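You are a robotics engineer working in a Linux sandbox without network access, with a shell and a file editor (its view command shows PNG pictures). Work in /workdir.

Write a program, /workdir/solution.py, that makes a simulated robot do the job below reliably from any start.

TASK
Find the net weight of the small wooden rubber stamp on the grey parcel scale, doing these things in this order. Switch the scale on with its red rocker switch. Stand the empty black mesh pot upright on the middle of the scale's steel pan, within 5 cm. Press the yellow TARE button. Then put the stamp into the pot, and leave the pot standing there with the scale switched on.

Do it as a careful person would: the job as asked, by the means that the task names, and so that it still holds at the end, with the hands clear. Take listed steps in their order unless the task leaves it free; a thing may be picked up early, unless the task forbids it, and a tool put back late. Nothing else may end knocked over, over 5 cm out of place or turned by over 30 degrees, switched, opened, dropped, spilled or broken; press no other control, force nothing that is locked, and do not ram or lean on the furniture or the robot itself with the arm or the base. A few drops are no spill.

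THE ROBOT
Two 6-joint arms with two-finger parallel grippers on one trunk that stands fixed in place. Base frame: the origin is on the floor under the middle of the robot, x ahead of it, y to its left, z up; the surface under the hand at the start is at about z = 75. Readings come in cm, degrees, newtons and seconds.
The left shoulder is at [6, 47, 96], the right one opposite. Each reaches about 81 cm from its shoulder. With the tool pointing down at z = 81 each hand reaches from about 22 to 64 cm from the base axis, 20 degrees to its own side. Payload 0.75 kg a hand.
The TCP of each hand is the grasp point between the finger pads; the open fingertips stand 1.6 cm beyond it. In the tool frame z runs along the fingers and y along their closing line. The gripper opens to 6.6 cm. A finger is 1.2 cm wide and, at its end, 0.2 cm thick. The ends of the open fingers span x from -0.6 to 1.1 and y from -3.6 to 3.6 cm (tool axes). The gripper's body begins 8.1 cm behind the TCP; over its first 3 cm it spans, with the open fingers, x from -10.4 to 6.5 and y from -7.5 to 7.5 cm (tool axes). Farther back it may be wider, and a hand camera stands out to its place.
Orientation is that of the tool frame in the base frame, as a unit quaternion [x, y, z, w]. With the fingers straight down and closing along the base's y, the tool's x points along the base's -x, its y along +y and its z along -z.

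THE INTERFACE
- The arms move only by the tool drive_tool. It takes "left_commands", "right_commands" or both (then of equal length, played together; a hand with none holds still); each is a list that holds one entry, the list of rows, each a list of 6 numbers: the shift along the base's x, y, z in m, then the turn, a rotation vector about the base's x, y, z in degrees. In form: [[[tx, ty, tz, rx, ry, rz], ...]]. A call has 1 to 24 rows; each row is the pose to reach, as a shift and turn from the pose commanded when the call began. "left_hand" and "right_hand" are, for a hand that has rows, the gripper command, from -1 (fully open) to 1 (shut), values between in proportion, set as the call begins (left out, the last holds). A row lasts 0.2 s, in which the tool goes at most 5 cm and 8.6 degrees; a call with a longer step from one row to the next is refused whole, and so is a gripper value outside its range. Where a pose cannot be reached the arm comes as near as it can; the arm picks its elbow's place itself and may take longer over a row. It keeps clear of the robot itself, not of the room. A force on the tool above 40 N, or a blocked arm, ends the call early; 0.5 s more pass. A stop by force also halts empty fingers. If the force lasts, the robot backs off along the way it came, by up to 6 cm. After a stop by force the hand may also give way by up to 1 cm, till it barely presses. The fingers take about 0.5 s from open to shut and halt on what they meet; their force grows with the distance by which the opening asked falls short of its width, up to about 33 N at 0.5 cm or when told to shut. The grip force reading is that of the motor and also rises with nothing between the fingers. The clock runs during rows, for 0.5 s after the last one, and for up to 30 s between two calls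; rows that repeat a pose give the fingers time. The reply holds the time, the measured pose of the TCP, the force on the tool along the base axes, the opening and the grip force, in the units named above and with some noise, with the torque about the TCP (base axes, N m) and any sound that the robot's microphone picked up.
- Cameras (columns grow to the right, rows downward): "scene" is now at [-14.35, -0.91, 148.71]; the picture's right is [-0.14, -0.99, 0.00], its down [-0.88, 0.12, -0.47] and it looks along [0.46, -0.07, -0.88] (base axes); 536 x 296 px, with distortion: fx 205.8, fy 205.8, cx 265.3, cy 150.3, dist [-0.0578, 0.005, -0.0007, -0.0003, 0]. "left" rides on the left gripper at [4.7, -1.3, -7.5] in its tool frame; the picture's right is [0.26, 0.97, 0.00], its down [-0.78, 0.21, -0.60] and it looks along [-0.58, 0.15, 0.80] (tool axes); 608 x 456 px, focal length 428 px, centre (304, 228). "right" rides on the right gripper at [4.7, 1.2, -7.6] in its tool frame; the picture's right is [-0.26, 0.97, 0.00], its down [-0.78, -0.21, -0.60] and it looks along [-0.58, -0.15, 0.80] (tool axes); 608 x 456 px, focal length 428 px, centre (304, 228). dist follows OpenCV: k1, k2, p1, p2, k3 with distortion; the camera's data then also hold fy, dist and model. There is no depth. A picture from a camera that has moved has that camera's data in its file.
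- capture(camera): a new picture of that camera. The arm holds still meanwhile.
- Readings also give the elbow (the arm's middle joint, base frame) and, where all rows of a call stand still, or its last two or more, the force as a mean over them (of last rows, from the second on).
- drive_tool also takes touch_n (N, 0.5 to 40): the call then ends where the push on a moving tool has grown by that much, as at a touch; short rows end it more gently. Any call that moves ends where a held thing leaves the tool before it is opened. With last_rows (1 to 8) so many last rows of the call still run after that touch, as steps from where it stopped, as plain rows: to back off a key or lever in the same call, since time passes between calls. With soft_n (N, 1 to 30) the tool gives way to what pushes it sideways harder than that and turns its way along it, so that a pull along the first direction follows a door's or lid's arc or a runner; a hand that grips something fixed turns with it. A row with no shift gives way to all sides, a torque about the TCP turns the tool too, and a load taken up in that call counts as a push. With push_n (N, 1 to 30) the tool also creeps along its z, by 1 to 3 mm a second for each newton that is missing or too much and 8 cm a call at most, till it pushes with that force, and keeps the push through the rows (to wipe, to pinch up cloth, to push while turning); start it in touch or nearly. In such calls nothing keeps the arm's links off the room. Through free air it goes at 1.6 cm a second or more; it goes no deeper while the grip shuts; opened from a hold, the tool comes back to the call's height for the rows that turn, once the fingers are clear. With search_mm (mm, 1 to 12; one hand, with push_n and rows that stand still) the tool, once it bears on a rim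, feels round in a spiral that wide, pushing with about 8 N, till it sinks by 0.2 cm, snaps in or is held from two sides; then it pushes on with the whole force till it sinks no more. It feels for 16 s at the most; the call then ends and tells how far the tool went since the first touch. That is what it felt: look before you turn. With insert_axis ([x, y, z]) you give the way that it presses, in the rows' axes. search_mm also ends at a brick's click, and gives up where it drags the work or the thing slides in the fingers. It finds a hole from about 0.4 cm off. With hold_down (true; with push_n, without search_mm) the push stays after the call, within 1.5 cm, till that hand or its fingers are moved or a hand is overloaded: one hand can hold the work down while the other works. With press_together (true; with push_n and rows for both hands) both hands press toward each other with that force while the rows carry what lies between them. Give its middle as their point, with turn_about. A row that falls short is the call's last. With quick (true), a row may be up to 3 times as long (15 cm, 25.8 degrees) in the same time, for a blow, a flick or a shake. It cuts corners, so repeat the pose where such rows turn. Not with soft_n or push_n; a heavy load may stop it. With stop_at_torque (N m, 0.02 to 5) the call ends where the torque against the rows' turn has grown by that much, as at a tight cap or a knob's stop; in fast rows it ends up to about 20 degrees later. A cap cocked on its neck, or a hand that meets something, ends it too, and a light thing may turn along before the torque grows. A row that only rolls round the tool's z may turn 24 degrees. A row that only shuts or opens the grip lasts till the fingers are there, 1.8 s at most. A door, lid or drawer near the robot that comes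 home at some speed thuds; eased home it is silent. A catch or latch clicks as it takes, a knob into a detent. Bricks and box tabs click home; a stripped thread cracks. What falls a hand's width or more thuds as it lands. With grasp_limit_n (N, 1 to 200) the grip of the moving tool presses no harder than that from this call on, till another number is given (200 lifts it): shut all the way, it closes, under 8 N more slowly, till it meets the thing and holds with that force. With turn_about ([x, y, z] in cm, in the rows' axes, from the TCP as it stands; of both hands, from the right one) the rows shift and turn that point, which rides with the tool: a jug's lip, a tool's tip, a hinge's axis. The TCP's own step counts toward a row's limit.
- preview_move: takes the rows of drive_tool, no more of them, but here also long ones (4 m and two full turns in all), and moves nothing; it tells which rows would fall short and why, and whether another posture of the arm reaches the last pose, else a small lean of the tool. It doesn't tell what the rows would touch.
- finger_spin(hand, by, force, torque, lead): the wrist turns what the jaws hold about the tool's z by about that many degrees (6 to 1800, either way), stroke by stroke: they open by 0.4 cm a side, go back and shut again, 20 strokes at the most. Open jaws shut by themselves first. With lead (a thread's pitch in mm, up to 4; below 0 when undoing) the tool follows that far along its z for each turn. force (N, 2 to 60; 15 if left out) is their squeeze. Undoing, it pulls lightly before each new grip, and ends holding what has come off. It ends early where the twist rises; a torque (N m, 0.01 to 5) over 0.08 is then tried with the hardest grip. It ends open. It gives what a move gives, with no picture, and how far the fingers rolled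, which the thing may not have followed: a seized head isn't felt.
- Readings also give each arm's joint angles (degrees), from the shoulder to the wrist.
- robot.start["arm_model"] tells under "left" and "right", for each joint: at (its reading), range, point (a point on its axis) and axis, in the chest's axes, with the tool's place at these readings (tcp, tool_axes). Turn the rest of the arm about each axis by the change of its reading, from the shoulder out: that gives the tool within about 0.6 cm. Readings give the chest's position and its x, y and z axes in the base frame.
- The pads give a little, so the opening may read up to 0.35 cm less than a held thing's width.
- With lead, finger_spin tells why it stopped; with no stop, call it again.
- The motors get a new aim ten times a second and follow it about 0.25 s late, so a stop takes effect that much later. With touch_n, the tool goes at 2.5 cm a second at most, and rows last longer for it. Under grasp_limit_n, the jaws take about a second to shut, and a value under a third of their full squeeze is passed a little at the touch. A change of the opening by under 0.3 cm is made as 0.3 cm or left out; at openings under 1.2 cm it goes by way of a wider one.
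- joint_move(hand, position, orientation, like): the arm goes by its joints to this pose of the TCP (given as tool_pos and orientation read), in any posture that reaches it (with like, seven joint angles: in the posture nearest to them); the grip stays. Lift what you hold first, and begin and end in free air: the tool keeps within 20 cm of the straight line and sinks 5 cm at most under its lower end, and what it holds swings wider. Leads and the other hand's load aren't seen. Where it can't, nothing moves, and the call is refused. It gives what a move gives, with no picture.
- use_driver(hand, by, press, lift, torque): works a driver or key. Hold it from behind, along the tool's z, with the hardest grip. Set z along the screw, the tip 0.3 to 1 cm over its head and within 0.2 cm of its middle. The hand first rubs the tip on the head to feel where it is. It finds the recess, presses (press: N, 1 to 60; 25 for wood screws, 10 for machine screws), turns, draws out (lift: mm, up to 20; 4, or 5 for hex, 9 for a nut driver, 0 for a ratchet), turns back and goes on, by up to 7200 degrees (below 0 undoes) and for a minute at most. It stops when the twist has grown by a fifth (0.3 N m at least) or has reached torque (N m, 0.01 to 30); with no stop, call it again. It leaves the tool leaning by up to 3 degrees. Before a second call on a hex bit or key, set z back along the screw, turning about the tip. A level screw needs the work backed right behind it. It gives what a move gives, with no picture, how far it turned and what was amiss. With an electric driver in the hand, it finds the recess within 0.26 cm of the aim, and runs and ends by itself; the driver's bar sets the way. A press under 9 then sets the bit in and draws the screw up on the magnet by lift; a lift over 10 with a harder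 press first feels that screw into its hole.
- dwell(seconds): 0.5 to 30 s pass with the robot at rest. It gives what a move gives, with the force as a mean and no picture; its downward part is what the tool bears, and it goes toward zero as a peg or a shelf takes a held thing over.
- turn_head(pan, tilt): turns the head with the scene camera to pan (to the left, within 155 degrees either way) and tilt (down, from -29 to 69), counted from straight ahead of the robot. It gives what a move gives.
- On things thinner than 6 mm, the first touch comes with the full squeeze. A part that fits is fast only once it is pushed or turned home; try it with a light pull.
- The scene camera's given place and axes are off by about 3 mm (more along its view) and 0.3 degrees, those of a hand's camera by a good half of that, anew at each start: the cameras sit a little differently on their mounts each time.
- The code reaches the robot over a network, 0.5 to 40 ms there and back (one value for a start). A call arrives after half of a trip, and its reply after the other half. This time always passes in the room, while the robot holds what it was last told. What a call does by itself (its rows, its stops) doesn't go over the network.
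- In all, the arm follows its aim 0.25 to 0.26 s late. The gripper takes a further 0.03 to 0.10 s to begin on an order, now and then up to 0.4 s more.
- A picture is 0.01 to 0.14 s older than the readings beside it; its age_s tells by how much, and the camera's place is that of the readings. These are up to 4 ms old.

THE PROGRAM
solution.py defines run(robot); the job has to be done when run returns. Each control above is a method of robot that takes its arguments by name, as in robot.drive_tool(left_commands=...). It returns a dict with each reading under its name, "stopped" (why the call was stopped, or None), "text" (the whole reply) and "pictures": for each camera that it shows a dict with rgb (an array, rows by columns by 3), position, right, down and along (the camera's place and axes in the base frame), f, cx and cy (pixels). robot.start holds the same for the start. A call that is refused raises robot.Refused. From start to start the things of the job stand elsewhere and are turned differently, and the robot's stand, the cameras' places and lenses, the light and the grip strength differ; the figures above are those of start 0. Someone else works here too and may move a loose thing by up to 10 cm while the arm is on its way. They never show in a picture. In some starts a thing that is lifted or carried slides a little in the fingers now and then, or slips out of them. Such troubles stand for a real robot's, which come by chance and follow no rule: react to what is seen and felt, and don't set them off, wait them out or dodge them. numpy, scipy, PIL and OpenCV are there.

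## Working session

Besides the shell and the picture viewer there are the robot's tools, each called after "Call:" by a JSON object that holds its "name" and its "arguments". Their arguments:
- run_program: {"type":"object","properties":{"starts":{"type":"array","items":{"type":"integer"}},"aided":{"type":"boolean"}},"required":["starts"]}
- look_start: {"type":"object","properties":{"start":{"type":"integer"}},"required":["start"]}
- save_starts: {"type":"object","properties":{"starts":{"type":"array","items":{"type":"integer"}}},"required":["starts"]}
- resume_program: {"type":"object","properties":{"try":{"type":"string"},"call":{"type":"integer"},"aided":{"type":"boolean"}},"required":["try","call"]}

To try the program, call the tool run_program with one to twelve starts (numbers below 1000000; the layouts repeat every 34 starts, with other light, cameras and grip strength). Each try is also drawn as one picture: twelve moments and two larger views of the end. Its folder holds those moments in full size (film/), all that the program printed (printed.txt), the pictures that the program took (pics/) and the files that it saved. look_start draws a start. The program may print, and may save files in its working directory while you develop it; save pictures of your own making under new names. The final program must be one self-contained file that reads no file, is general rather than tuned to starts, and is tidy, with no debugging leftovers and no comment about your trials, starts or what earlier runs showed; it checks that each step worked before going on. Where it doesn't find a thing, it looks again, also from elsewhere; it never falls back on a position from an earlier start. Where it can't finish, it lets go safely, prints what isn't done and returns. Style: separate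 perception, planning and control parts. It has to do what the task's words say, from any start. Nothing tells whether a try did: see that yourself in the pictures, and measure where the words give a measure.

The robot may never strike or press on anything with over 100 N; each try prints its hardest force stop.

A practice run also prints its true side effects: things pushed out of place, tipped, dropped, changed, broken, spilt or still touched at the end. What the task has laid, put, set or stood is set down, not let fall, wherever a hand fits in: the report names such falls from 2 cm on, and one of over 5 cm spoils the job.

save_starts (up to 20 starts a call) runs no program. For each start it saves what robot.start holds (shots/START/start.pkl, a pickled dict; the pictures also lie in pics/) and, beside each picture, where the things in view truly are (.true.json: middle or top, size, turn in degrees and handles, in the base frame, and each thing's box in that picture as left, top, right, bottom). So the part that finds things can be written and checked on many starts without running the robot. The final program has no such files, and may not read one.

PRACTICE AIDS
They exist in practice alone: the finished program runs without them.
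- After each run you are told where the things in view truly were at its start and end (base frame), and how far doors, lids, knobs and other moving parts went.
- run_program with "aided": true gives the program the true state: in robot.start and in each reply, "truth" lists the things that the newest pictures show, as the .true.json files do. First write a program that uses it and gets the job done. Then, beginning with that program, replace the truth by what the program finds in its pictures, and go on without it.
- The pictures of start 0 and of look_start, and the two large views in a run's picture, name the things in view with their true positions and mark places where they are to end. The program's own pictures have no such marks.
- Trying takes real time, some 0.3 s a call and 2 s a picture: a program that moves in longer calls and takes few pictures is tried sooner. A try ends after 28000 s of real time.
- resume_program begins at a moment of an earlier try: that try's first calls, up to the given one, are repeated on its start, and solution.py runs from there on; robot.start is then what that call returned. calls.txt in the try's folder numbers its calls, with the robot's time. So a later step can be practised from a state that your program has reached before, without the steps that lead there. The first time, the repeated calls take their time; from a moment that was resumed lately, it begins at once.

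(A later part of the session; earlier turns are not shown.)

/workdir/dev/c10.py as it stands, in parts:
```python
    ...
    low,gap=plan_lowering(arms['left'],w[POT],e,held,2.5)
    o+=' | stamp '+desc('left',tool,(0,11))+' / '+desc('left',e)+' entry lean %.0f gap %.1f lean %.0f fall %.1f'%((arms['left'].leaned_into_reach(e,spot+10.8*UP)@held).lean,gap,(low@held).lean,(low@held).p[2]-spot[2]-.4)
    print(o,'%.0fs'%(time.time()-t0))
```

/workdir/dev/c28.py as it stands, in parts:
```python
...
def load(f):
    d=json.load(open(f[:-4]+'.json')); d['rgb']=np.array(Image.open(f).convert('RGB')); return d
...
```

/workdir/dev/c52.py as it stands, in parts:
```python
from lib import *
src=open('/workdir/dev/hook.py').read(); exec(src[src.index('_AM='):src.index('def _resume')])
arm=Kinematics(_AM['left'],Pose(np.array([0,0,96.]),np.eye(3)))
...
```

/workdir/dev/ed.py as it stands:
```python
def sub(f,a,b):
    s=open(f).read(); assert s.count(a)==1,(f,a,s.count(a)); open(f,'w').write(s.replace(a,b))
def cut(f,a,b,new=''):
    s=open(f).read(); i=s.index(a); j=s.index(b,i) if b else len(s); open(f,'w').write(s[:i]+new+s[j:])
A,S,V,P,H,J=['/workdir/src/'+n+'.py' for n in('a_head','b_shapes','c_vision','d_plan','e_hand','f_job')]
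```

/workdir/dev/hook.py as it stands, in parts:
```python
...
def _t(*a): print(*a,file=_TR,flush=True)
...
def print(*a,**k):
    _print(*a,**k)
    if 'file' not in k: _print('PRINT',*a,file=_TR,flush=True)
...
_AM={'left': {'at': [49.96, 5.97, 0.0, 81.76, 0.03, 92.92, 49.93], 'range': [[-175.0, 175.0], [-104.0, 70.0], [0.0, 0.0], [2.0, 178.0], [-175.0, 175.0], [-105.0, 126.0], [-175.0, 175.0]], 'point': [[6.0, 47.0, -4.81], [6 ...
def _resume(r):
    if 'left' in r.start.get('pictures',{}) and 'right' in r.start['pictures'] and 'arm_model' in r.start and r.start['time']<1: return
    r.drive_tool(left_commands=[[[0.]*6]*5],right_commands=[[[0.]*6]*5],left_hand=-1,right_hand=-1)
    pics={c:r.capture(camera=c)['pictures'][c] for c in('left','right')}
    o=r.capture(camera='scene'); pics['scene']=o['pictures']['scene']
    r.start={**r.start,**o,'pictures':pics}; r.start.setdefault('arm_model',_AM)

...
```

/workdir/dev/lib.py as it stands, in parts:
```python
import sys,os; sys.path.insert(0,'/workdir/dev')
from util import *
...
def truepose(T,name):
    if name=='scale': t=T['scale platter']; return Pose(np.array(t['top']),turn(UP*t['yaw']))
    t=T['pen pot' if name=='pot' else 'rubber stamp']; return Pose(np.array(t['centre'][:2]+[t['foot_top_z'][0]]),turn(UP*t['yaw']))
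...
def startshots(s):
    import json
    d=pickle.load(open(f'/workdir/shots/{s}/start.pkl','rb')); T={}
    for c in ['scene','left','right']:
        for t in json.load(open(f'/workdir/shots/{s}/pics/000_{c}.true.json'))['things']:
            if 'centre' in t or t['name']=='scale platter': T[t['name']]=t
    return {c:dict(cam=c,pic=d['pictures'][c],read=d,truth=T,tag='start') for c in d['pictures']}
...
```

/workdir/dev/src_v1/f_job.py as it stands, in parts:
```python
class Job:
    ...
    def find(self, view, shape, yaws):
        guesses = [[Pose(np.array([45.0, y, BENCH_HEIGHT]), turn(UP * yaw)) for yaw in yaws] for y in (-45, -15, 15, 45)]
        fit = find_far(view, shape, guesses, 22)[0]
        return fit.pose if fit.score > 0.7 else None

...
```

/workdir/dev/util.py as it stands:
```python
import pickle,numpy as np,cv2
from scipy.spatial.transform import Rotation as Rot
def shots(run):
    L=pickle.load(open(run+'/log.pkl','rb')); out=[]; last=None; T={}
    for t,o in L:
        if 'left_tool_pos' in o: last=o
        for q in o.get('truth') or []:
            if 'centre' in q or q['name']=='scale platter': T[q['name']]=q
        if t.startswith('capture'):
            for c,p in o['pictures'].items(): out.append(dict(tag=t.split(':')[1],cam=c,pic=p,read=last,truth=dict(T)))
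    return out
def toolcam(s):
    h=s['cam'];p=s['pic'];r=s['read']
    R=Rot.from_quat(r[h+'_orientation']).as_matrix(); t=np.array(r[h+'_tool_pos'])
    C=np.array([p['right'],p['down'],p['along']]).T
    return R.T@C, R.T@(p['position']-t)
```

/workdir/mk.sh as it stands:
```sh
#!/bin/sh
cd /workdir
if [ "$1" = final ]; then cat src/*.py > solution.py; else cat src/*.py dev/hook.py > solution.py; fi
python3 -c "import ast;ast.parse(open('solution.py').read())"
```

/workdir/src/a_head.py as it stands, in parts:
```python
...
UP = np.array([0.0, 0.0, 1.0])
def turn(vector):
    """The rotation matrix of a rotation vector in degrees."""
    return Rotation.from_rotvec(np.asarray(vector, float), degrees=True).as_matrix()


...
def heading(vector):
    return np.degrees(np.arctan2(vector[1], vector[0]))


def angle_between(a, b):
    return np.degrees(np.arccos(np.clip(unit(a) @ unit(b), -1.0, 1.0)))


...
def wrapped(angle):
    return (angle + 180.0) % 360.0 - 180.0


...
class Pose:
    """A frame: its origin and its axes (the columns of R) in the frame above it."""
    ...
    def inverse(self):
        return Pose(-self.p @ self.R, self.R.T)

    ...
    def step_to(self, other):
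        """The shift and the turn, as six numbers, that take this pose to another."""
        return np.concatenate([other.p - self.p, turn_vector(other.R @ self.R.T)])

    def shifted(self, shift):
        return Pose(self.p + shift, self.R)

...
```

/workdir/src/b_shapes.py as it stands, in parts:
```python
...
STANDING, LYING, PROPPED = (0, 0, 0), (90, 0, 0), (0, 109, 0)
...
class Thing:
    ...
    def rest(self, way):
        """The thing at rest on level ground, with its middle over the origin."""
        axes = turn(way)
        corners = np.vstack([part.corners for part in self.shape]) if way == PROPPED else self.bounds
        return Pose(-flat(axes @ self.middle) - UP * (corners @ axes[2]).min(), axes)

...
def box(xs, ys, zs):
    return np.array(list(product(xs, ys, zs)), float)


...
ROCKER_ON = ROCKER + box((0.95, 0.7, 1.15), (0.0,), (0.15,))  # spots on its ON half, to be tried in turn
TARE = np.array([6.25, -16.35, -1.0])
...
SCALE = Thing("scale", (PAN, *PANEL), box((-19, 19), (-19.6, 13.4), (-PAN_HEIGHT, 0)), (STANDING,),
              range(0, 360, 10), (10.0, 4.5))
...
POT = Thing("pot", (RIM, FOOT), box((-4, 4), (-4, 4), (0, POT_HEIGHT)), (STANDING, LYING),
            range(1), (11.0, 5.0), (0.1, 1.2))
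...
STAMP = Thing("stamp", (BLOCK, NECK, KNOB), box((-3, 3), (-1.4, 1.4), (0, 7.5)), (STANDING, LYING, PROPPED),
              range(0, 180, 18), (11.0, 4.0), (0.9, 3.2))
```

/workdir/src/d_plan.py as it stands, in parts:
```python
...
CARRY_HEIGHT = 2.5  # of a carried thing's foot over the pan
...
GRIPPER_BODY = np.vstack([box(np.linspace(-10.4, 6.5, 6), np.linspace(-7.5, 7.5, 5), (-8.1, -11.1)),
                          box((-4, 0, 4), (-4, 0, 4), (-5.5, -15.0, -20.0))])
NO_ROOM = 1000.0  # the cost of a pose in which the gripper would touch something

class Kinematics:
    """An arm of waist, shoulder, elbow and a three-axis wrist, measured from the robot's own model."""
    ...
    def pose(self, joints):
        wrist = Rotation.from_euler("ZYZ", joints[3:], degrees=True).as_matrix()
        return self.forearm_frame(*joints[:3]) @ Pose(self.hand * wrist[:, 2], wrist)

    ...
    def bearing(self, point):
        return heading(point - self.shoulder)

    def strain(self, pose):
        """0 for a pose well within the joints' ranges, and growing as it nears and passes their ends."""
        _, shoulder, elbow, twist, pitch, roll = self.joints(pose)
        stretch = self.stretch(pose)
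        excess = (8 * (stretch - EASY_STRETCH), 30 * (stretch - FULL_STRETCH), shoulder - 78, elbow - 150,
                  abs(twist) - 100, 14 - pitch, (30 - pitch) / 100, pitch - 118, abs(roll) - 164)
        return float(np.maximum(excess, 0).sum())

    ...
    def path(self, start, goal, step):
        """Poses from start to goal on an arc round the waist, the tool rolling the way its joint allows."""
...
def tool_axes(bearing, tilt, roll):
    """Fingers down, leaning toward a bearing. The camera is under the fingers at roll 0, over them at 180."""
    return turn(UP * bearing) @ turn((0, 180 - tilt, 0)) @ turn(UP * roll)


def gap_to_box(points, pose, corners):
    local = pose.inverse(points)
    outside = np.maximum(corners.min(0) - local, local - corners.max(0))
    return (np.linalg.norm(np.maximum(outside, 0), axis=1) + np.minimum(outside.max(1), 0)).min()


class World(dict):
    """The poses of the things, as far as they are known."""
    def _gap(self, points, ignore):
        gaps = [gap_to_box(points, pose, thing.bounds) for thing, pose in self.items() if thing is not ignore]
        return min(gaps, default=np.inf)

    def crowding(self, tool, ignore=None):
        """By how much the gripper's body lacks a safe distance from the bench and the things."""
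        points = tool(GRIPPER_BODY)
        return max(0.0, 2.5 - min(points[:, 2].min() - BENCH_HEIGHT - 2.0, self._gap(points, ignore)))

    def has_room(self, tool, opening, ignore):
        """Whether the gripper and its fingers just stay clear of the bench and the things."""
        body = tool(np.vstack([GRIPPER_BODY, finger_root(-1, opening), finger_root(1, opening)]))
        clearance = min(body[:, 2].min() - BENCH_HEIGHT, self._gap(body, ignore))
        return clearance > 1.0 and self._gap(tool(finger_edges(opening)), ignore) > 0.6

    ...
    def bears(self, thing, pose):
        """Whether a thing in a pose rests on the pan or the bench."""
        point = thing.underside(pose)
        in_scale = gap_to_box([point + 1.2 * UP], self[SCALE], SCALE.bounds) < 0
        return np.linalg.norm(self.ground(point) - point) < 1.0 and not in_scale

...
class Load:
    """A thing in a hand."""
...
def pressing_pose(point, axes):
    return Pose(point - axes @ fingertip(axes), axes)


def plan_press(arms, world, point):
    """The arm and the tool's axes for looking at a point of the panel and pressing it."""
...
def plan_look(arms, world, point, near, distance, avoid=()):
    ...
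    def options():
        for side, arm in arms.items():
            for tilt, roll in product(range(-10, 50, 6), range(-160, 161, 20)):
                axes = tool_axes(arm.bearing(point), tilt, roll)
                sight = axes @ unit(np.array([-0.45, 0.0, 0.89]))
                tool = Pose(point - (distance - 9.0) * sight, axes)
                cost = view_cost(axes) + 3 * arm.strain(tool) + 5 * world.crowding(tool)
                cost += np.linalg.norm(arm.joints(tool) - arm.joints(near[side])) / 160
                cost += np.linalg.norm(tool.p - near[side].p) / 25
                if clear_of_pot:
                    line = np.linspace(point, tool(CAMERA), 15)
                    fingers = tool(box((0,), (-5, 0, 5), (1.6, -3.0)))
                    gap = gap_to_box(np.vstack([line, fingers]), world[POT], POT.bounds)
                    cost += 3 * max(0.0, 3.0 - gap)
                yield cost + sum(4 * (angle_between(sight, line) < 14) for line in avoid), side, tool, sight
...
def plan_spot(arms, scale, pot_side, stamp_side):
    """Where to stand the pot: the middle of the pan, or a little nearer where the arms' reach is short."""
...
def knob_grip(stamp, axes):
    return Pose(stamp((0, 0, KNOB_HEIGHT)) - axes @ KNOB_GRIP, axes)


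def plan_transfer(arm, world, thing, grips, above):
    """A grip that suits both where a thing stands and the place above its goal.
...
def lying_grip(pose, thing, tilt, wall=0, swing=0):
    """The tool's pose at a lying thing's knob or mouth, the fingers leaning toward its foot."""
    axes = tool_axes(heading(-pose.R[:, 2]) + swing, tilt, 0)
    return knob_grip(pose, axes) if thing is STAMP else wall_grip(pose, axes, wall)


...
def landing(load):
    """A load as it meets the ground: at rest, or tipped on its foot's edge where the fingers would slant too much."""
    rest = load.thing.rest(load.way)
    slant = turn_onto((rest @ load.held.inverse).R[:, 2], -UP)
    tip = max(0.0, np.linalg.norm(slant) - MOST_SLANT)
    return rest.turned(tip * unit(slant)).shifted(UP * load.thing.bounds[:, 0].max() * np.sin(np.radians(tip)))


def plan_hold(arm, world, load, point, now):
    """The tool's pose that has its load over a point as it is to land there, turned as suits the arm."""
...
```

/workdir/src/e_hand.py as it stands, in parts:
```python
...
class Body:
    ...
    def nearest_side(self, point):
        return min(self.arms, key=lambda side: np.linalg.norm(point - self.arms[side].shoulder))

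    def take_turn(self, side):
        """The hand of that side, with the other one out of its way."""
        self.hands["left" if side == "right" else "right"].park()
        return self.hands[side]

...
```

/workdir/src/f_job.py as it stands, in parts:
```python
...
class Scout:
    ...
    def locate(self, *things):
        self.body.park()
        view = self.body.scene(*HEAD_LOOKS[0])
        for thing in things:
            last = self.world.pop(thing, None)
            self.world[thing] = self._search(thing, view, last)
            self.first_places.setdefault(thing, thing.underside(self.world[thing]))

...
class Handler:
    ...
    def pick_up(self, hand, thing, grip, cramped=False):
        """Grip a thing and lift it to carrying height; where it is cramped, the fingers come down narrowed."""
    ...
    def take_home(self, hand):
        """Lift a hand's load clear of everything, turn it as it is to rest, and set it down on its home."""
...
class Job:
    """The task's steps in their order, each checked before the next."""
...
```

```bash
cd /workdir && grep -v 'scene\|LOCATED scale\|LOCATED pot\|PRINT\|   ->' runs/054_start9/trace.txt | awk '/STAND_UP/{n++} /be found/{exit} n>=1' | sed 's/true None.*//; s/ t=[0-9.]* l//; s/  */ /g' | cut -c1-190 | sed -n 93,150p
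```

```text
LOCATED stamp [32.68 28.54 75. ] lean 0 yaw 36 
 #213 n=24 d=[ 3.08 -9.23 -6.48] -> [32.13, 34.88, 99.8] F [1.7, 1.9, 6.2] op 6.6 0.0 e110 
 #214 n=15 d=[ 0.07 -5.68 -3.12] -> [32.28, 29.17, 96.66] F [1.6, 1.1, 7.7] op 6.6 0.0 e113 
 #215 n=4 d=[ 0.27 0.08 -4.06] -> [32.48, 29.01, 92.59] F [1.2, -1.2, 6.7] op 6.6 0.1 e118 
fit026_knob find_close #216 score 0.30 block 0.31/1.00 knob 0.29/1.00 p [32.55 28.18 75.11] lean 1.2 
SETBACK the stamp isn't where it was seen
 #217 n=4 d=[ 0.16 -0.07 5.27] -> [32.35, 29.05, 96.56] F [0.3, -0.7, -10.0] op 6.6 0.0 e113 
 #218 n=11 d=[-3.56 15.21 8.34] -> [29.06, 44.11, 105.3] F [2.7, -2.0, -8.6] op 6.6 0.1 e104 
 #225 n=20 d=[ -1.39 -10.81 -8.05] -> [27.66, 33.47, 98.06] F [-1.8, 1.8, 3.4] op 6.6 0.1 e106 
LOCATED stamp [33.19 29.98 73.69] lean 86 yaw 110 
STAND_UP stamp left cost 0.4 {'tilt': 35, 'wall': 0}
 #227 n=22 d=[12.97 -0.81 -1.45] -> [40.4, 32.71, 96.24] F [-14.6, 4.8, -3.4] op 6.6 0.0 e84 
 #228 n=6 d=[ -0.42 -0.02 -10.12] -> [40.32, 32.66, 86.6] F [2.4, -0.5, 6.3] op 6.6 0.1 e94 
fit027_knob find_close #229 score 0.91 block 0.92/1.00 knob 0.90/1.00 p [29.93 28.04 77.28] lean 89.7 
 #230 n=7 d=[ 0.38 -0.44 -4.94] -> [40.32, 32.23, 81.31] F [-14.7, 2.6, 2.0] op 6.6 0.0 e85 
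 #231 n=5 d=[ 0.45 -0.17 1.23] -> [40.42, 32.25, 81.56] F [-6.5, 1.8, -5.9] op 6.6 0.0 e85 
 #232 n=5 d=[-0.06 -0.21 0.49] -> [40.64, 32.11, 81.88] F [13.5, -3.5, -6.9] op 6.6 0.1 e85 
fit028_knob find_close #233 score 0.69 block 0.67/1.00 knob 0.71/1.00 p [30.16 28.01 77.29] lean 90.5 
 #234 n=3 d=[0. 0. 0.] g=-0.15 -> [40.66, 32.06, 81.93] F [12.1, -2.5, -5.7] op 3.8 0.1 e85 
 #235 n=7 d=[-3.68 -1.21 -2.69] -> [37.56, 30.7, 80.55] F [2.4, -0.2, 2.9] op 3.8 0.1 e87 
 #236 n=5 d=[ 0.34 -0.04 -0.3 ] -> [37.62, 30.75, 80.26] F [0.2, 0.9, 4.1] op 3.8 0.0 e87 
fit029_knob find_close #237 score 0.61 block 0.52/0.69 knob 0.70/1.00 p [30.19 28.12 76.52] lean 84.6 
 #238 n=6 d=[-1.74 -0.36 -2.39] -> [35.98, 30.33, 77.83] F [4.5, -0.3, 5.0] op 3.8 0.0 e90 
 #239 n=5 d=[ 0.72 -0.15 1.08] -> [35.87, 30.42, 77.9] F [2.4, 0.4, -4.1] op 3.8 0.1 e90 
 #240 n=5 d=[ 0.49 -0.06 0.11] -> [36.14, 30.31, 77.9] F [-4.5, 1.3, -4.5] op 3.8 0.1 e90 
 #241 n=3 d=[0. 0. 0.] g=1.00 -> [36.17, 30.3, 77.9] F [-3.7, 1.3, 0.2] op 2.62 33.0 e90 
 #242 n=6 d=[-0.25 0.13 7.85] -> [36.22, 30.28, 85.33] F [-2.1, 0.2, -10.4] op 2.62 34.3 e88 
fit030_knob find_held #243 score 0.86 block 0.78/0.33 knob 0.94/0.64 p [30.38 28.03 84.13] lean 87.2 
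 HELD [-4.39 0.13 4.62] moved [ 0.01 0.1 -0.15] turned [-0.12 -2.02 -1.34]
 #244 n=5 d=[ 0.07 -0.04 7.5 ] -> [36.6, 30.19, 92.82] F [-0.5, -0.2, -8.3] op 2.62 33.3 e83 
 #245 n=15 d=[-4.2 -0.47 -1.1 ] -> [32.78, 29.6, 93.29] F [3.1, -0.4, 5.7] op 2.62 34.5 e126 
 #246 n=7 d=[-0.09 -0.3 -9.53] -> [32.64, 29.59, 85.68] F [0.3, -0.4, 5.5] op 2.62 32.5 e127 left hand out of reach, approached as far as the arm can: row 5 (row 5: the arm would meet the ro
 #247 n=4 d=[-0.03 0.1 -2.16] -> [32.64, 29.59, 85.68] F [-0.2, 0.1, 6.3] op 2.62 33.7 e127 left hand out of reach, approached as far as the arm can: row 1 (row 1: the arm would meet the rob
 #248 n=4 d=[-0.1 -0.01 -2.16] -> [32.64, 29.59, 85.68] F [0.1, -0.6, 6.9] op 2.62 33.8 e127 left hand out of reach, approached as far as the arm can: row 1 (row 1: the arm would meet the ro
 #249 n=4 d=[-0.1 -0.01 -2.16] -> [32.64, 29.59, 85.68] F [-0.5, -0.2, 6.5] op 2.62 32.4 e127 left hand out of reach, approached as far as the arm can: row 1 (row 1: the arm would meet the r
 #250 n=4 d=[-0.1 -0.01 -2.16] -> [32.64, 29.59, 85.67] F [-0.1, 0.3, 6.0] op 2.62 34.5 e127 left hand out of reach, approached as far as the arm can: row 1 (row 1: the arm would meet the ro
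 #251 n=4 d=[-0.1 -0.01 -2.15] -> [32.64, 29.59, 85.67] F [-0.2, -0.7, 6.5] op 2.62 33.4 e127 left hand out of reach, approached as far as the arm can: row 1 (row 1: the arm would meet the r
 #252 n=4 d=[-0.1 -0.01 -2.15] -> [32.64, 29.59, 85.67] F [0.3, 0.3, 5.3] op 2.62 32.0 e127 left hand out of reach, approached as far as the arm can: row 1 (row 1: the arm would meet the rob
SETBACK the left arm can't get to its place
 #253 n=5 d=[0.06 0.02 7.88] -> [32.51, 29.84, 92.43] F [0.3, 1.4, -11.3] op 2.62 34.1 e125 
 #254 n=7 d=[-0.26 0.16 -9.96] -> [32.49, 29.66, 85.53] F [0.4, -2.6, 5.8] op 2.62 33.5 e127 left hand out of reach, approached as far as the arm can: row 5 (row 5: the arm would meet the ro
 #255 n=3 d=[ 0.16 -0.3 -1.91] -> [32.49, 29.66, 85.52] F [1.0, -3.7, 6.0] op 2.62 32.5 e127 left hand out of reach, approached as far as the arm can: row 1 (row 1: the arm would meet the ro
 #256 n=3 d=[ 0.05 -0.08 -2. ] -> [32.49, 29.66, 85.52] F [0.8, -2.7, 5.9] op 2.62 32.7 e127 left hand out of reach, approached as far as the arm can: row 1 (row 1: the arm would meet the ro
 #257 n=3 d=[ 0.05 -0.08 -2. ] -> [32.49, 29.67, 85.52] F [1.1, -2.5, 5.8] op 2.62 34.1 e127 left hand out of reach, approached as far as the arm can: row 1 (row 1: the arm would meet the ro
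 #258 n=3 d=[ 0.05 -0.09 -2. ] -> [32.49, 29.67, 85.52] F [0.8, -3.0, 5.6] op 2.62 33.3 e127 left hand out of reach, approached as far as the arm can: row 1 (row 1: the arm would meet the ro
 #259 n=3 d=[ 0.05 -0.09 -2. ] -> [32.49, 29.67, 85.52] F [0.8, -3.3, 6.1] op 2.62 32.6 e127 left hand out of reach, approached as far as the arm can: row 1 (row 1: the arm would meet the ro
 #260 n=3 d=[ 0.05 -0.09 -2. ] -> [32.49, 29.67, 85.52] F [0.8, -3.8, 6.5] op 2.62 32.7 e127 left hand out of reach, approached as far as the arm can: row 1 (row 1: the arm would meet the ro
SETBACK the left arm can't get to its place
 #261 n=3 d=[-0.04 0.08 -0.29] -> [32.49, 29.67, 85.52] F [0.3, -3.1, 5.5] op 2.62 33.9 e127 left hand out of reach, approached as far as the arm can: row 1 (row 1: the arm would meet the ro
 #262 n=3 d=[ 0. 0. -0.25] -> [32.48, 29.67, 85.52] F [-0.4, -2.6, 6.0] op 2.62 33.4 e127 
 #263 n=3 d=[ 0.01 0. -0.25] -> [32.48, 29.68, 85.52] F [0.6, -2.5, 6.1] op 2.62 32.4 e127 
 #264 n=3 d=[ 0.01 -0.01 -0.25] -> [32.48, 29.68, 85.51] F [1.3, -2.9, 5.9] op 2.62 32.9 e127 
 #265 n=3 d=[ 0.01 -0.01 -0.25] -> [32.48, 29.68, 85.51] F [0.0, -2.4, 5.5] op 2.62 33.8 e127 
 #266 n=3 d=[ 0.01 -0.01 -0.25] -> [32.48, 29.68, 85.51] F [1.5, -3.8, 6.6] op 2.62 32.5 e127 
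 #267 n=3 d=[0. 0. 0.] g=0.02 -> [32.47, 29.69, 85.5] F [-1.5, 0.3, 5.4] op 3.22 0.1 e127 heard: thud, thud
 #268 n=5 d=[ 0.12 -0.11 6.96] -> [32.32, 30.01, 91.48] F [-1.7, 0.1, -10.8] op 3.22 0.1 e126 
 #269 n=3 d=[0. 0. 0.] g=-1.00 -> [32.28, 30.03, 91.47] F [-1.3, -0.2, -9.4] op 6.6 0.0 e126 
 #270 n=5 d=[-0.05 0.14 5.72] -> [32.33, 30.02, 97.02] F [1.7, -0.4, -9.3] op 6.6 0.1 e121 
```

```bash
cd /workdir && grep -h 'would meet' runs/*/trace.txt | sed 's/.*(row [0-9]*: //' | cut -c1-160 | sed 's/[0-9.]* cm.*//' | sort | uniq -c | sort -rn | head; grep -c 'would meet' runs/*/trace.txt | grep -v ':0'; python3 - <<'EOF'
import pickle
L=pickle.load(open('/workdir/runs/054_start9/calls.pkl','rb'))
n,k,o=L[245]; print(o['text'])
L=pickle.load(open('/workdir/runs/053_start9/calls.pkl','rb'))
for i in(191,192,193,204): o=L[i][2]; print(o['left_tool_pos'],o['left_joint angles'],o['left_elbow'])
EOF
```

```text
     15 the arm would meet the robot's body; short by 
runs/054_start9/trace.txt:15
time: 844.0
left_tool_pos: [32.64, 29.59, 85.68]
left_orientation: [0.881, 0.173, 0.43, -0.098]
left_wrist_force: [0.3, -0.4, 5.5]
left_wrist_torque: [0.2, -0.17, 0.26]
left_opening: 2.62
left_grasp_force: 32.5
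left_joint angles: [62.9, 12.1, 0.0, 138.7, -71.9, 56.3, -37.6]
left_elbow: [11.5, 36.21, 124.1]
left hand out of reach, approached as far as the arm can: row 5 (row 5: the arm would meet the robot's body; short by 1.8 cm and 1.0 degrees)
right_tool_pos: [29.15, -44.17, 107.39]
right_orientation: [0.946, 0.321, 0.021, 0.031]
right_wrist_force: [-2.5, -0.8, -2.0]
right_wrist_torque: [0.09, -0.15, 0.0]
right_opening: 6.6
right_grasp_force: 0.1
right_joint angles: [9.6, -25.8, 0.0, 112.5, -3.1, 90.3, 152.0]
right_elbow: [-1.6, -48.3, 125.6]
left joints allow a turn about the tool's z of: [130.0, -210.0]
chest position: [-0.02, -0.0, 96.0]
chest axes: [[1.0, 0.0, 0.0], [0.0, 1.0, 0.0], [0.0, 0.0, 1.0]]
head pan, tilt: [-20.1, 54.1]
[34.34, 30.1, 92.95] [60.4, -2.9, 0.0, 142.1, -78.2, 56.3, -50.1] [8.2, 43.1, 126.3]
[33.25, 29.59, 86.53] [16.6, 2.6, 0.0, 133.2, 41.0, 42.8, -29.8] [13.0, 44.89, 125.7]
[32.79, 29.31, 83.23] [4.7, 28.7, 0.0, 120.1, 53.4, 74.3, 31.5] [25.58, 45.41, 119.5]
[33.74, 30.19, 82.46] [3.5, 30.6, 0.0, 117.7, 51.4, 74.7, 26.6] [26.41, 45.68, 118.8]
```

```bash
cd /workdir && cat > solution.py <<'EOF'
import numpy as np
def run(robot):
    p=np.array(robot.start['left_tool_pos'])
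    first=True
    for y in (28,12):
        for x in (14,17,20,22,24,26,28,30):
            a=(np.array([x,y,100.])-p)/100; b=(np.array([x,y,70.])-p)/100
            r=robot.preview_move(left_commands=[[[*map(float,a),0,0,0],[*map(float,b),0,0,0]]])
            t=r['text']
            print(y,x,t[:400] if first else t[t.find('row 2'):][:110].replace('\n',' ')); first=False
EOF
```

```text
(no output)
```

Call:
{"name": "run_program", "arguments": {"starts": [9], "aided": true}}

```text
start 9: the program ran to its end; ended at 0 s after 16 calls; force stops 0; side effects: none; picture: runs/055_start9/film.png
truly, at the start (base frame, cm): scale switch middle [33.5, 17.6, 79.5], turned to -8.0 degrees (shut -8.0, open 8.0); pen pot middle [47.9, -29.4, 79.9], turned 147.0 degrees; scale platter top [46.7, 1.7, 80.8], turned -178.0 degrees; tare button middle [39.9, 17.9, 79.5], slid to -0.0 (shut 0.0, open 0.3); rubber stamp middle [34.7, 30.5, 78.7], turned -165.0 degrees; parcel scale middle [46.6, 4.7, 77.9], turned -178.0 degrees; sleeve snippet middle [60.8, 28.6, 75.1], turned -90.0 degrees
truly, at the end (base frame, cm): scale switch middle [33.5, 17.6, 79.5], turned to -8.0 degrees (shut -8.0, open 8.0); pen pot middle [47.9, -29.4, 79.9], turned 147.0 degrees; scale platter top [46.7, 1.7, 80.8], turned -178.0 degrees; tare button middle [39.9, 17.9, 79.5], slid to -0.0 (shut 0.0, open 0.3); rubber stamp middle [34.7, 30.5, 78.7], turned -165.0 degrees; parcel scale middle [46.6, 4.7, 77.9], turned -178.0 degrees; sleeve snippet middle [60.8, 28.6, 75.1], turned -90.0 degrees
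truly, parts that move: scale switch turns from -8 (shut) to 8 (open) degrees: -8 at the start, -8 to -8 on the way, -8 at the end; tare button slides from 0 (shut) to 3 (open) mm: -0 at the start, -0 to -0 on the way, -0 at the end
28 14 left hand would fall short: row 2 (row 2: the arm would meet the robot's body; short by 14.5 cm and 0.0 degrees; no clear posture reaches the last pose from here)
28 17 row 2 (row 2: the arm would meet the robot's body; short by 14.5 cm and 0.0 degrees; no clear posture reaches 
28 20 row 2 (row 2: the arm would meet the robot's body; short by 8.9 cm and 0.0 degrees; no clear posture reaches t
28 22 row 2 (row 2: the arm would meet the robot's body; short by 5.9 cm and 0.0 degrees; no clear posture reaches t
28 24 row 2 (row 2: the arm would meet the robot's body; short by 4.8 cm and 0.0 degrees; no clear posture reaches t
28 26 h
28 28 h
28 30 h
12 14 row 2 (row 2: the arm would meet the robot's body; short by 14.6 cm and 0.0 degrees; no clear posture reaches 
12 17 row 2 (row 2: the arm would meet the robot's body; short by 14.6 cm and 0.0 degrees; no clear posture reaches 
12 20 row 2 (row 2: the arm would meet the robot's body; short by 8.7 cm and 0.0 degrees; no clear posture reaches t
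12 22 row 2 (row 2: the arm would meet the robot's body; short by 5.9 cm and 0.0 degrees; no clear posture reaches t
12 24 row 2 (row 2: the arm would meet the robot's body; short by 4.8 cm and 0.0 degrees; no clear posture reaches t
12 26 h
12 28 h
12 30 h
```

```bash
cd /workdir && cat > dev/e64.py <<'EOF'
import sys; sys.path.insert(0,'/workdir/dev')
from ed import *
sub(P,'''NO_ROOM = 1000.0''','''BASE_PLATE = box((-40, 18), (-70, 70), (0, 83.2))  # the robot's own, on which its arms stand
NO_ROOM = 1000.0''')
sub(P,'''def gap_to_box(points, pose, corners):
    local = pose.inverse(points)
    outside = np.maximum(corners.min(0) - local, local - corners.max(0))
''','''def gap_to_box(points, corners):
    outside = np.maximum(corners.min(0) - points, points - corners.max(0))
''')
sub(P,'''        gaps = [gap_to_box(points, pose, thing.bounds) for thing, pose in self.items() if thing is not ignore]
        return min(gaps, default=np.inf)
''','''        gaps = [gap_to_box(pose.inverse(points), thing.bounds) for thing, pose in self.items() if thing is not ignore]
        return min([gap_to_box(points, BASE_PLATE), *gaps])
''')
sub(P,"lacks a safe distance from the bench and the things.","lacks a safe distance from the bench, the things and the base plate.")
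sub(P,"just stay clear of the bench and the things.","just stay clear of the bench, the things and the base plate.")
sub(P,"gap_to_box([point + 1.2 * UP], self[SCALE], SCALE.bounds)","gap_to_box(self[SCALE].inverse([point + 1.2 * UP]), SCALE.bounds)")
sub(P,"gap_to_box(np.vstack([line, fingers]), world[POT], POT.bounds)","gap_to_box(world[POT].inverse(np.vstack([line, fingers])), POT.bounds)")
EOF
python3 dev/e64.py && ./mk.sh final && grep -n gap_to_box src/*.py dev/hook.py | cut -c1-60; ls shots | wc -l; ls shots/3/pics; cat > dev/c53.py <<'EOF'
import lib
from lib import *
import json
from multiprocessing import Pool
src=open('/workdir/dev/hook.py').read(); exec(src[src.index('_AM='):src.index('def _resume')])
arms={s:Kinematics(_AM[s],Pose(np.array([0,0,96.]),np.eye(3))) for s in _AM}
near=lambda p:min(arms,key=lambda s:np.linalg.norm(p-arms[s].shoulder))
PL=BASE_PLATE.copy()
def plans(w):
    o={}
    for n,sp in(('rocker',ROCKER_ON[0]),('tare',TARE)):
        pt=w[SCALE](sp); s,ax=plan_press(arms,w,pt); o[n]=pressing_pose(pt,ax)
    ps,ss=near(w[POT].p),near(w[STAMP].p); spot=plan_spot(arms,w[SCALE],ps,ss)
    o['pot']=plan_transfer(arms[ps],w,POT,[partial(wall_grip,wall=k) for k in(-1,1)],spot+CARRY_HEIGHT*UP)(w[POT])
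    w=World(w); w[POT]=Pose(spot,np.eye(3))
    o['stamp']=plan_transfer(arms[ss],w,STAMP,[knob_grip],spot+UP*10.8)(w[STAMP])
    home=w[STAMP].p
    for d in(-40,40):
        ly=Pose(home,turn(UP*(arms[ss].bearing(home)+90+d)))@STAMP.rest(LYING); t=lying_grip(ly,STAMP,35)
        o['up%d'%d]=plan_hold(arms[ss],w,Load(STAMP,t.inverse@ly,home,STANDING),home+1.5*UP,t.shifted(15*UP)).shifted(-1.5*UP)
    return o,w
def work(s):
    T={}
    for c in['scene','left','right']:
        for t in json.load(open(f'/workdir/shots/{s}/pics/000_{c}.true.json'))['things']:
            if 'centre' in t or t['name']=='scale platter': T[t['name']]=t
    try: w=World({SCALE:truepose(T,'scale'),POT:truepose(T,'pot'),STAMP:truepose(T,'stamp')})
    except KeyError: return '%d no truth'%s
    lib.BASE_PLATE=PL-(500,0,0); a,_=plans(w); lib.BASE_PLATE=PL; b,w2=plans(w); out=[]
    for k in a:
        ang=np.linalg.norm(a[k].step_to(b[k])[3:]); g0,g1=(gap_to_box(x[k](GRIPPER_BODY),PL) for x in(a,b))
        if ang>1 or g1<2: out.append('%s turn %.0f gap %.1f->%.1f strain %.1f'%(k,ang,g0,g1,min(x.strain(b[k]) for x in arms.values()))+(' all %.1f'%w2._gap(b[k](GRIPPER_BODY),STAMP) if 'up' in k else ''))
    return '%d %s'%(s,'; '.join(out)) if out else ''
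with Pool(2) as p:
    for r in p.imap(work,range(34)):
        if r: print(r,flush=True)
EOF
cd dev; time python3 c53.py
```

```text
src/d_plan.py:105:def gap_to_box(points, corners):
src/d_plan.py:114:        gaps = [gap_to_box(pose.inverse(po
src/d_plan.py:115:        return min([gap_to_box(points, BAS
src/d_plan.py:138:        in_scale = gap_to_box(self[SCALE].
src/d_plan.py:204:                    gap = gap_to_box(world
24
000_left.json
000_left.png
000_left.true.json
000_right.json
000_right.png
000_right.true.json
000_scene.json
000_scene.png
000_scene.true.json
1 up40 turn 156 gap -1.3->18.6 strain 0.0 all 12.9
9 up40 turn 172 gap -0.3->20.2 strain 0.0 all 2.1
14 up40 turn 104 gap 0.0->17.6 strain 0.0 all 2.2
19 up40 turn 148 gap 1.3->22.2 strain 0.0 all 9.8
20 stamp turn 84 gap 1.5->5.1 strain 0.0; up40 turn 4 gap 1.9->2.6 strain 0.0 all 2.1multiprocessing.pool.RemoteTraceback: 
"""
Traceback (most recent call last):
  File "/workdir/dev/c53.py", line 25, in work
    for t in json.load(open(f'/workdir/shots/{s}/pics/000_{c}.true.json'))['things']:
                       ~~~~^^^^^^^^^^^^^^^^^^^^^^^^^^^^^^^^^^^^^^^^^^^^^^
FileNotFoundError: [Errno 2] No such file or directory: '/workdir/shots/24/pics/000_scene.true.json'
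"""

The above exception was the direct cause of the following exception:

Traceback (most recent call last):
  File "/workdir/dev/c53.py", line 35, in <module>
    for r in p.imap(work,range(34)):
             ~~~~~~^^^^^^^^^^^^^^^^
FileNotFoundError: [Errno 2] No such file or directory: '/workdir/shots/24/pics/000_scene.true.json'

real	0m17.945s
user	0m34.204s
sys	0m0.106s
```

Call:
{"name": "save_starts", "arguments": {"starts": [24,25,26,27,28,29,30,31,32,33]}}

```text
shots/24: start.pkl, pics/000_scene.true.json, pics/000_right.true.json, pics/000_left.true.json
shots/25: start.pkl, pics/000_scene.true.json, pics/000_right.true.json, pics/000_left.true.json
shots/26: start.pkl, pics/000_scene.true.json, pics/000_right.true.json, pics/000_left.true.json
shots/27: start.pkl, pics/000_scene.true.json, pics/000_right.true.json, pics/000_left.true.json
shots/28: start.pkl, pics/000_scene.true.json, pics/000_right.true.json, pics/000_left.true.json
shots/29: start.pkl, pics/000_scene.true.json, pics/000_right.true.json, pics/000_left.true.json
shots/30: start.pkl, pics/000_scene.true.json, pics/000_right.true.json, pics/000_left.true.json
shots/31: start.pkl, pics/000_scene.true.json, pics/000_right.true.json, pics/000_left.true.json
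shots/32: start.pkl, pics/000_scene.true.json, pics/000_right.true.json, pics/000_left.true.json
shots/33: start.pkl, pics/000_scene.true.json, pics/000_right.true.json, pics/000_left.true.json
```

```bash
cd /workdir && sed -i 's/range(34)/range(24,34)/' dev/c53.py && (cd dev; python3 c53.py); ./mk.sh; sed -n '300,308p' runs/054_start9/calls.txt
```

```text
33 up40 turn 108 gap -2.9->14.4 strain 0.0 all 6.0
300 726.1 s drive_tool
301 727.5 s drive_tool
302 729.0 s drive_tool
303 730.3 s drive_tool
304 732.5 s drive_tool
305 734.4 s drive_tool
306 735.6 s turn_head
307 735.7 s capture
308 736.1 s capture
```

Call:
{"name": "resume_program", "arguments": {"try": "054_start9", "call": 305}}

```text
start 9: the program ran to its end; ended at 902 s after 118 calls; force stops 0; side effects: none; picture: runs/057_start9/film.png
truly, at the start (base frame, cm): scale switch middle [33.5, 17.6, 79.5], turned to -8.0 degrees (shut -8.0, open 8.0); pen pot middle [47.9, -29.4, 79.9], turned 147.0 degrees; scale platter top [46.7, 1.7, 80.8], turned -178.0 degrees; tare button middle [39.9, 17.9, 79.5], slid to -0.0 (shut 0.0, open 0.3); rubber stamp middle [34.7, 30.5, 78.7], turned -165.0 degrees; parcel scale middle [46.6, 4.7, 77.9], turned -178.0 degrees; sleeve snippet middle [60.8, 28.6, 75.1], turned -90.0 degrees
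truly, at the end (base frame, cm): scale switch middle [33.4, 17.6, 79.5], turned to 8.0 degrees (shut -8.0, open 8.0); pen pot middle [45.0, 2.6, 85.7], turned 164.0 degrees; scale platter top [46.7, 1.7, 80.8], turned -178.0 degrees; tare button middle [39.9, 17.9, 79.5], slid to -0.0 (shut 0.0, open 0.3); rubber stamp middle [45.4, 2.1, 84.9], turned 38.0 degrees; pen pot top [45.0, 2.6, 81.2], turned 164.0 degrees; marker pen middle [45.0, 50.0, 75.9], turned -90.0 degrees
truly, parts that move: scale switch turns from -8 (shut) to 8 (open) degrees: -8 at the start, -8 to 8 on the way, 8 at the end; tare button slides from 0 (shut) to 3 (open) mm: -0 at the start, -0 to 3 on the way, -0 at the end; pressure roller turns from 0 (shut) to 360 (open) degrees: 0 at the start, 0 to 0 on the way, 0 at the end; tape hub turns from 0 (shut) to 360 (open) degrees: 0 at the start, 0 to 0 on the way, 0 at the end
The stamp's net weight is 35 g.
```

```bash
cd /workdir && grep -v 'scene\|LOCATED scale\|LOCATED pot\|PRINT\|   ->' runs/056_start9/trace.txt | awk '/STAND_UP/{n++} n>=1' | awk '/g=1.00/{f=1} f' | sed 's/true None.*//; s/ t=[0-9.]* l//; s/  */ /g' | cut -c1-150 | head -30
```

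```text
grep: runs/056_start9/trace.txt: No such file or directory
```

```bash
cd /workdir && grep -v 'scene\|LOCATED scale\|LOCATED pot\|PRINT\|   ->' runs/057_start9/trace.txt | awk '/STAND_UP/{n++} n>=1' | awk '/g=1.00/{f=1} f' | sed 's/true None.*//; s/ t=[0-9.]* l//; s/  */ /g' | cut -c1-150 | head -26
```

```text
(no output)
```

```bash
cd /workdir && grep 'LOCATED stamp\|scene stamp\|knob\|STAND' runs/057_start9/trace.txt | cut -c1-140 | head; grep -n 'drive_tool\|turn_head' runs/054_start9/calls.txt | awk '$2>715 && $2<800' | tr '\n' ';' | sed 's/ s drive_tool//g' | cut -c1-900; grep '#209 \|#218 ' runs/054_start9/trace.txt | cut -c1-40
```

```text
   scene stamp 0.98 [28.33 27.3  75.  ] 
LOCATED stamp [28.33 27.3  75.  ] lean 0 yaw 22 true None None None
fit007_knob find_close #67 score 0.89 block 1.00/1.00 knob 0.78/1.00 p [27.49 26.8  75.63] lean 2.1 
fit008_knob find_close #71 score 0.84 block 0.98/1.00 knob 0.69/1.00 p [28.22 26.71 75.51] lean 0.3 
fit009_knob find_close #74 score 0.76 block 0.93/1.00 knob 0.59/1.00 p [28.32 26.67 75.36] lean 1.8 
fit010_knob find_held #81 score 0.95 block 1.00/0.33 knob 0.90/0.64 p [28.34 26.8  83.38] lean 1.5 
fit011_knob find_held #85 score 0.89 block 0.92/0.35 knob 0.86/0.68 p [42.81  5.57 92.59] lean 1.9 
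fit013_knob find_held #89 score 0.93 block 0.96/0.34 knob 0.90/0.68 p [45.3   3.25 91.58] lean 0.3 
fit015_knob find_held #92 score 0.87 block 0.84/0.36 knob 0.90/0.68 p [45.46  2.88 91.75] lean 0.5 
fit018_knob find_held #96 score 0.92 block 0.92/0.35 knob 0.92/0.69 p [45.35  2.96 88.81] lean 0.2 
292:292 717.0;293:293 719.1;295:295 721.2;297:297 722.7;298:298 723.9;299:299 725.0;300:300 726.1;301:301 727.5;302:302 729.0;303:303 730.3;304:304 732.5;305:305 734.4;306:306 735.6 s turn_head;309:309 741.7;310:310 745.2;311:311 746.5;313:313 748.3;314:314 751.0;317:317 764.2 s turn_head;319:319 780.3 s turn_head;321:321 799.7;
 #209 t=734.4 l n=7 d=[-6.5  13.52  7.74
 #218 t=751.0 l n=11 d=[-3.56 15.21  8.3
```

View /workdir/runs/057_start9/film.png

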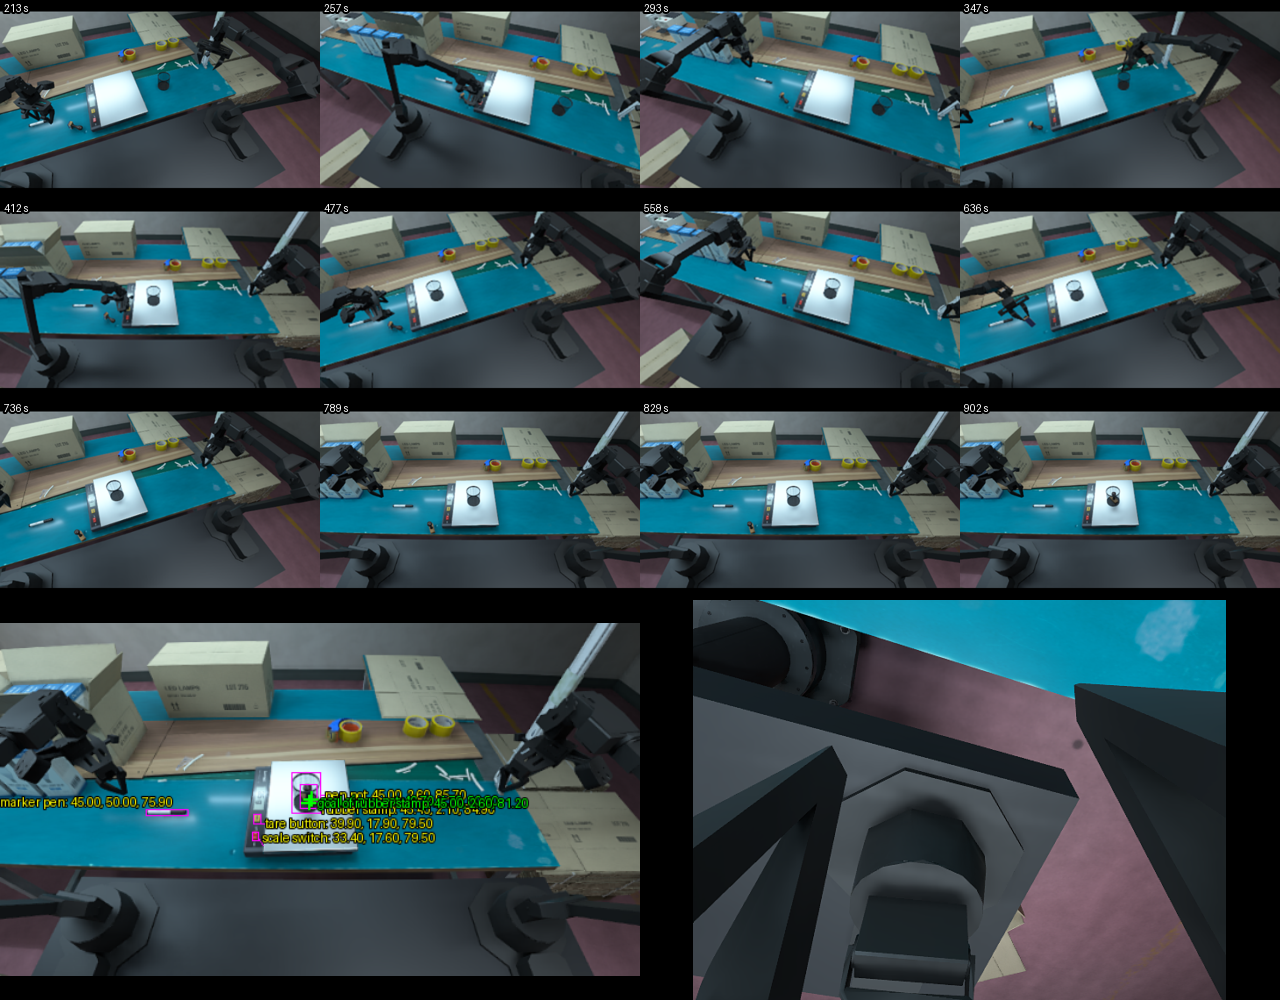

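```bash
cd /workdir && cat > dev/prop2.py <<'EOF'

_run0=_run
def _run(robot):
    global awkwardness
    job=Job(robot); sc,w,b,h=job.scout,job.world,job.body,job.handler
    aw=awkwardness
    ax=int(abs(robot.start['right_tool_pos'][0])*100)%2
    try:
        sc.locate(SCALE,POT,STAMP)
        hand=b.take_turn(b.nearest_side(w[STAMP].p)); arm=hand.arm
        def g(pose,k): return knob_grip(pose,tool_axes(heading(pose.R[:,ax])+k,45,180))
        k=min((0,180),key=lambda k: arm.strain(g(w[STAMP],k))+5*w.crowding(g(w[STAMP],k),STAMP))
        h.pick_up(hand,STAMP,partial(g,k=k))
        hand.load.way=min([(90,0,0),(-90,0,0)] if ax else [(0,90,0),(0,-90,0)],key=lambda y: angle_between((STAMP.rest(y)@hand.load.held.inverse).R[:,2],-UP))
        awkwardness=lambda arm,world,thing,pose: abs(wrapped(heading(pose.R[:,2])-arm.bearing(pose.p)-45))/10
        h.take_home(hand); _t('PROP',hand.load,ax)
    except Setback: _t('PROP failed')
    awkwardness=aw
    job.run()
EOF
./mk.sh && cat dev/prop2.py >> solution.py
```

```text
(no output)
```

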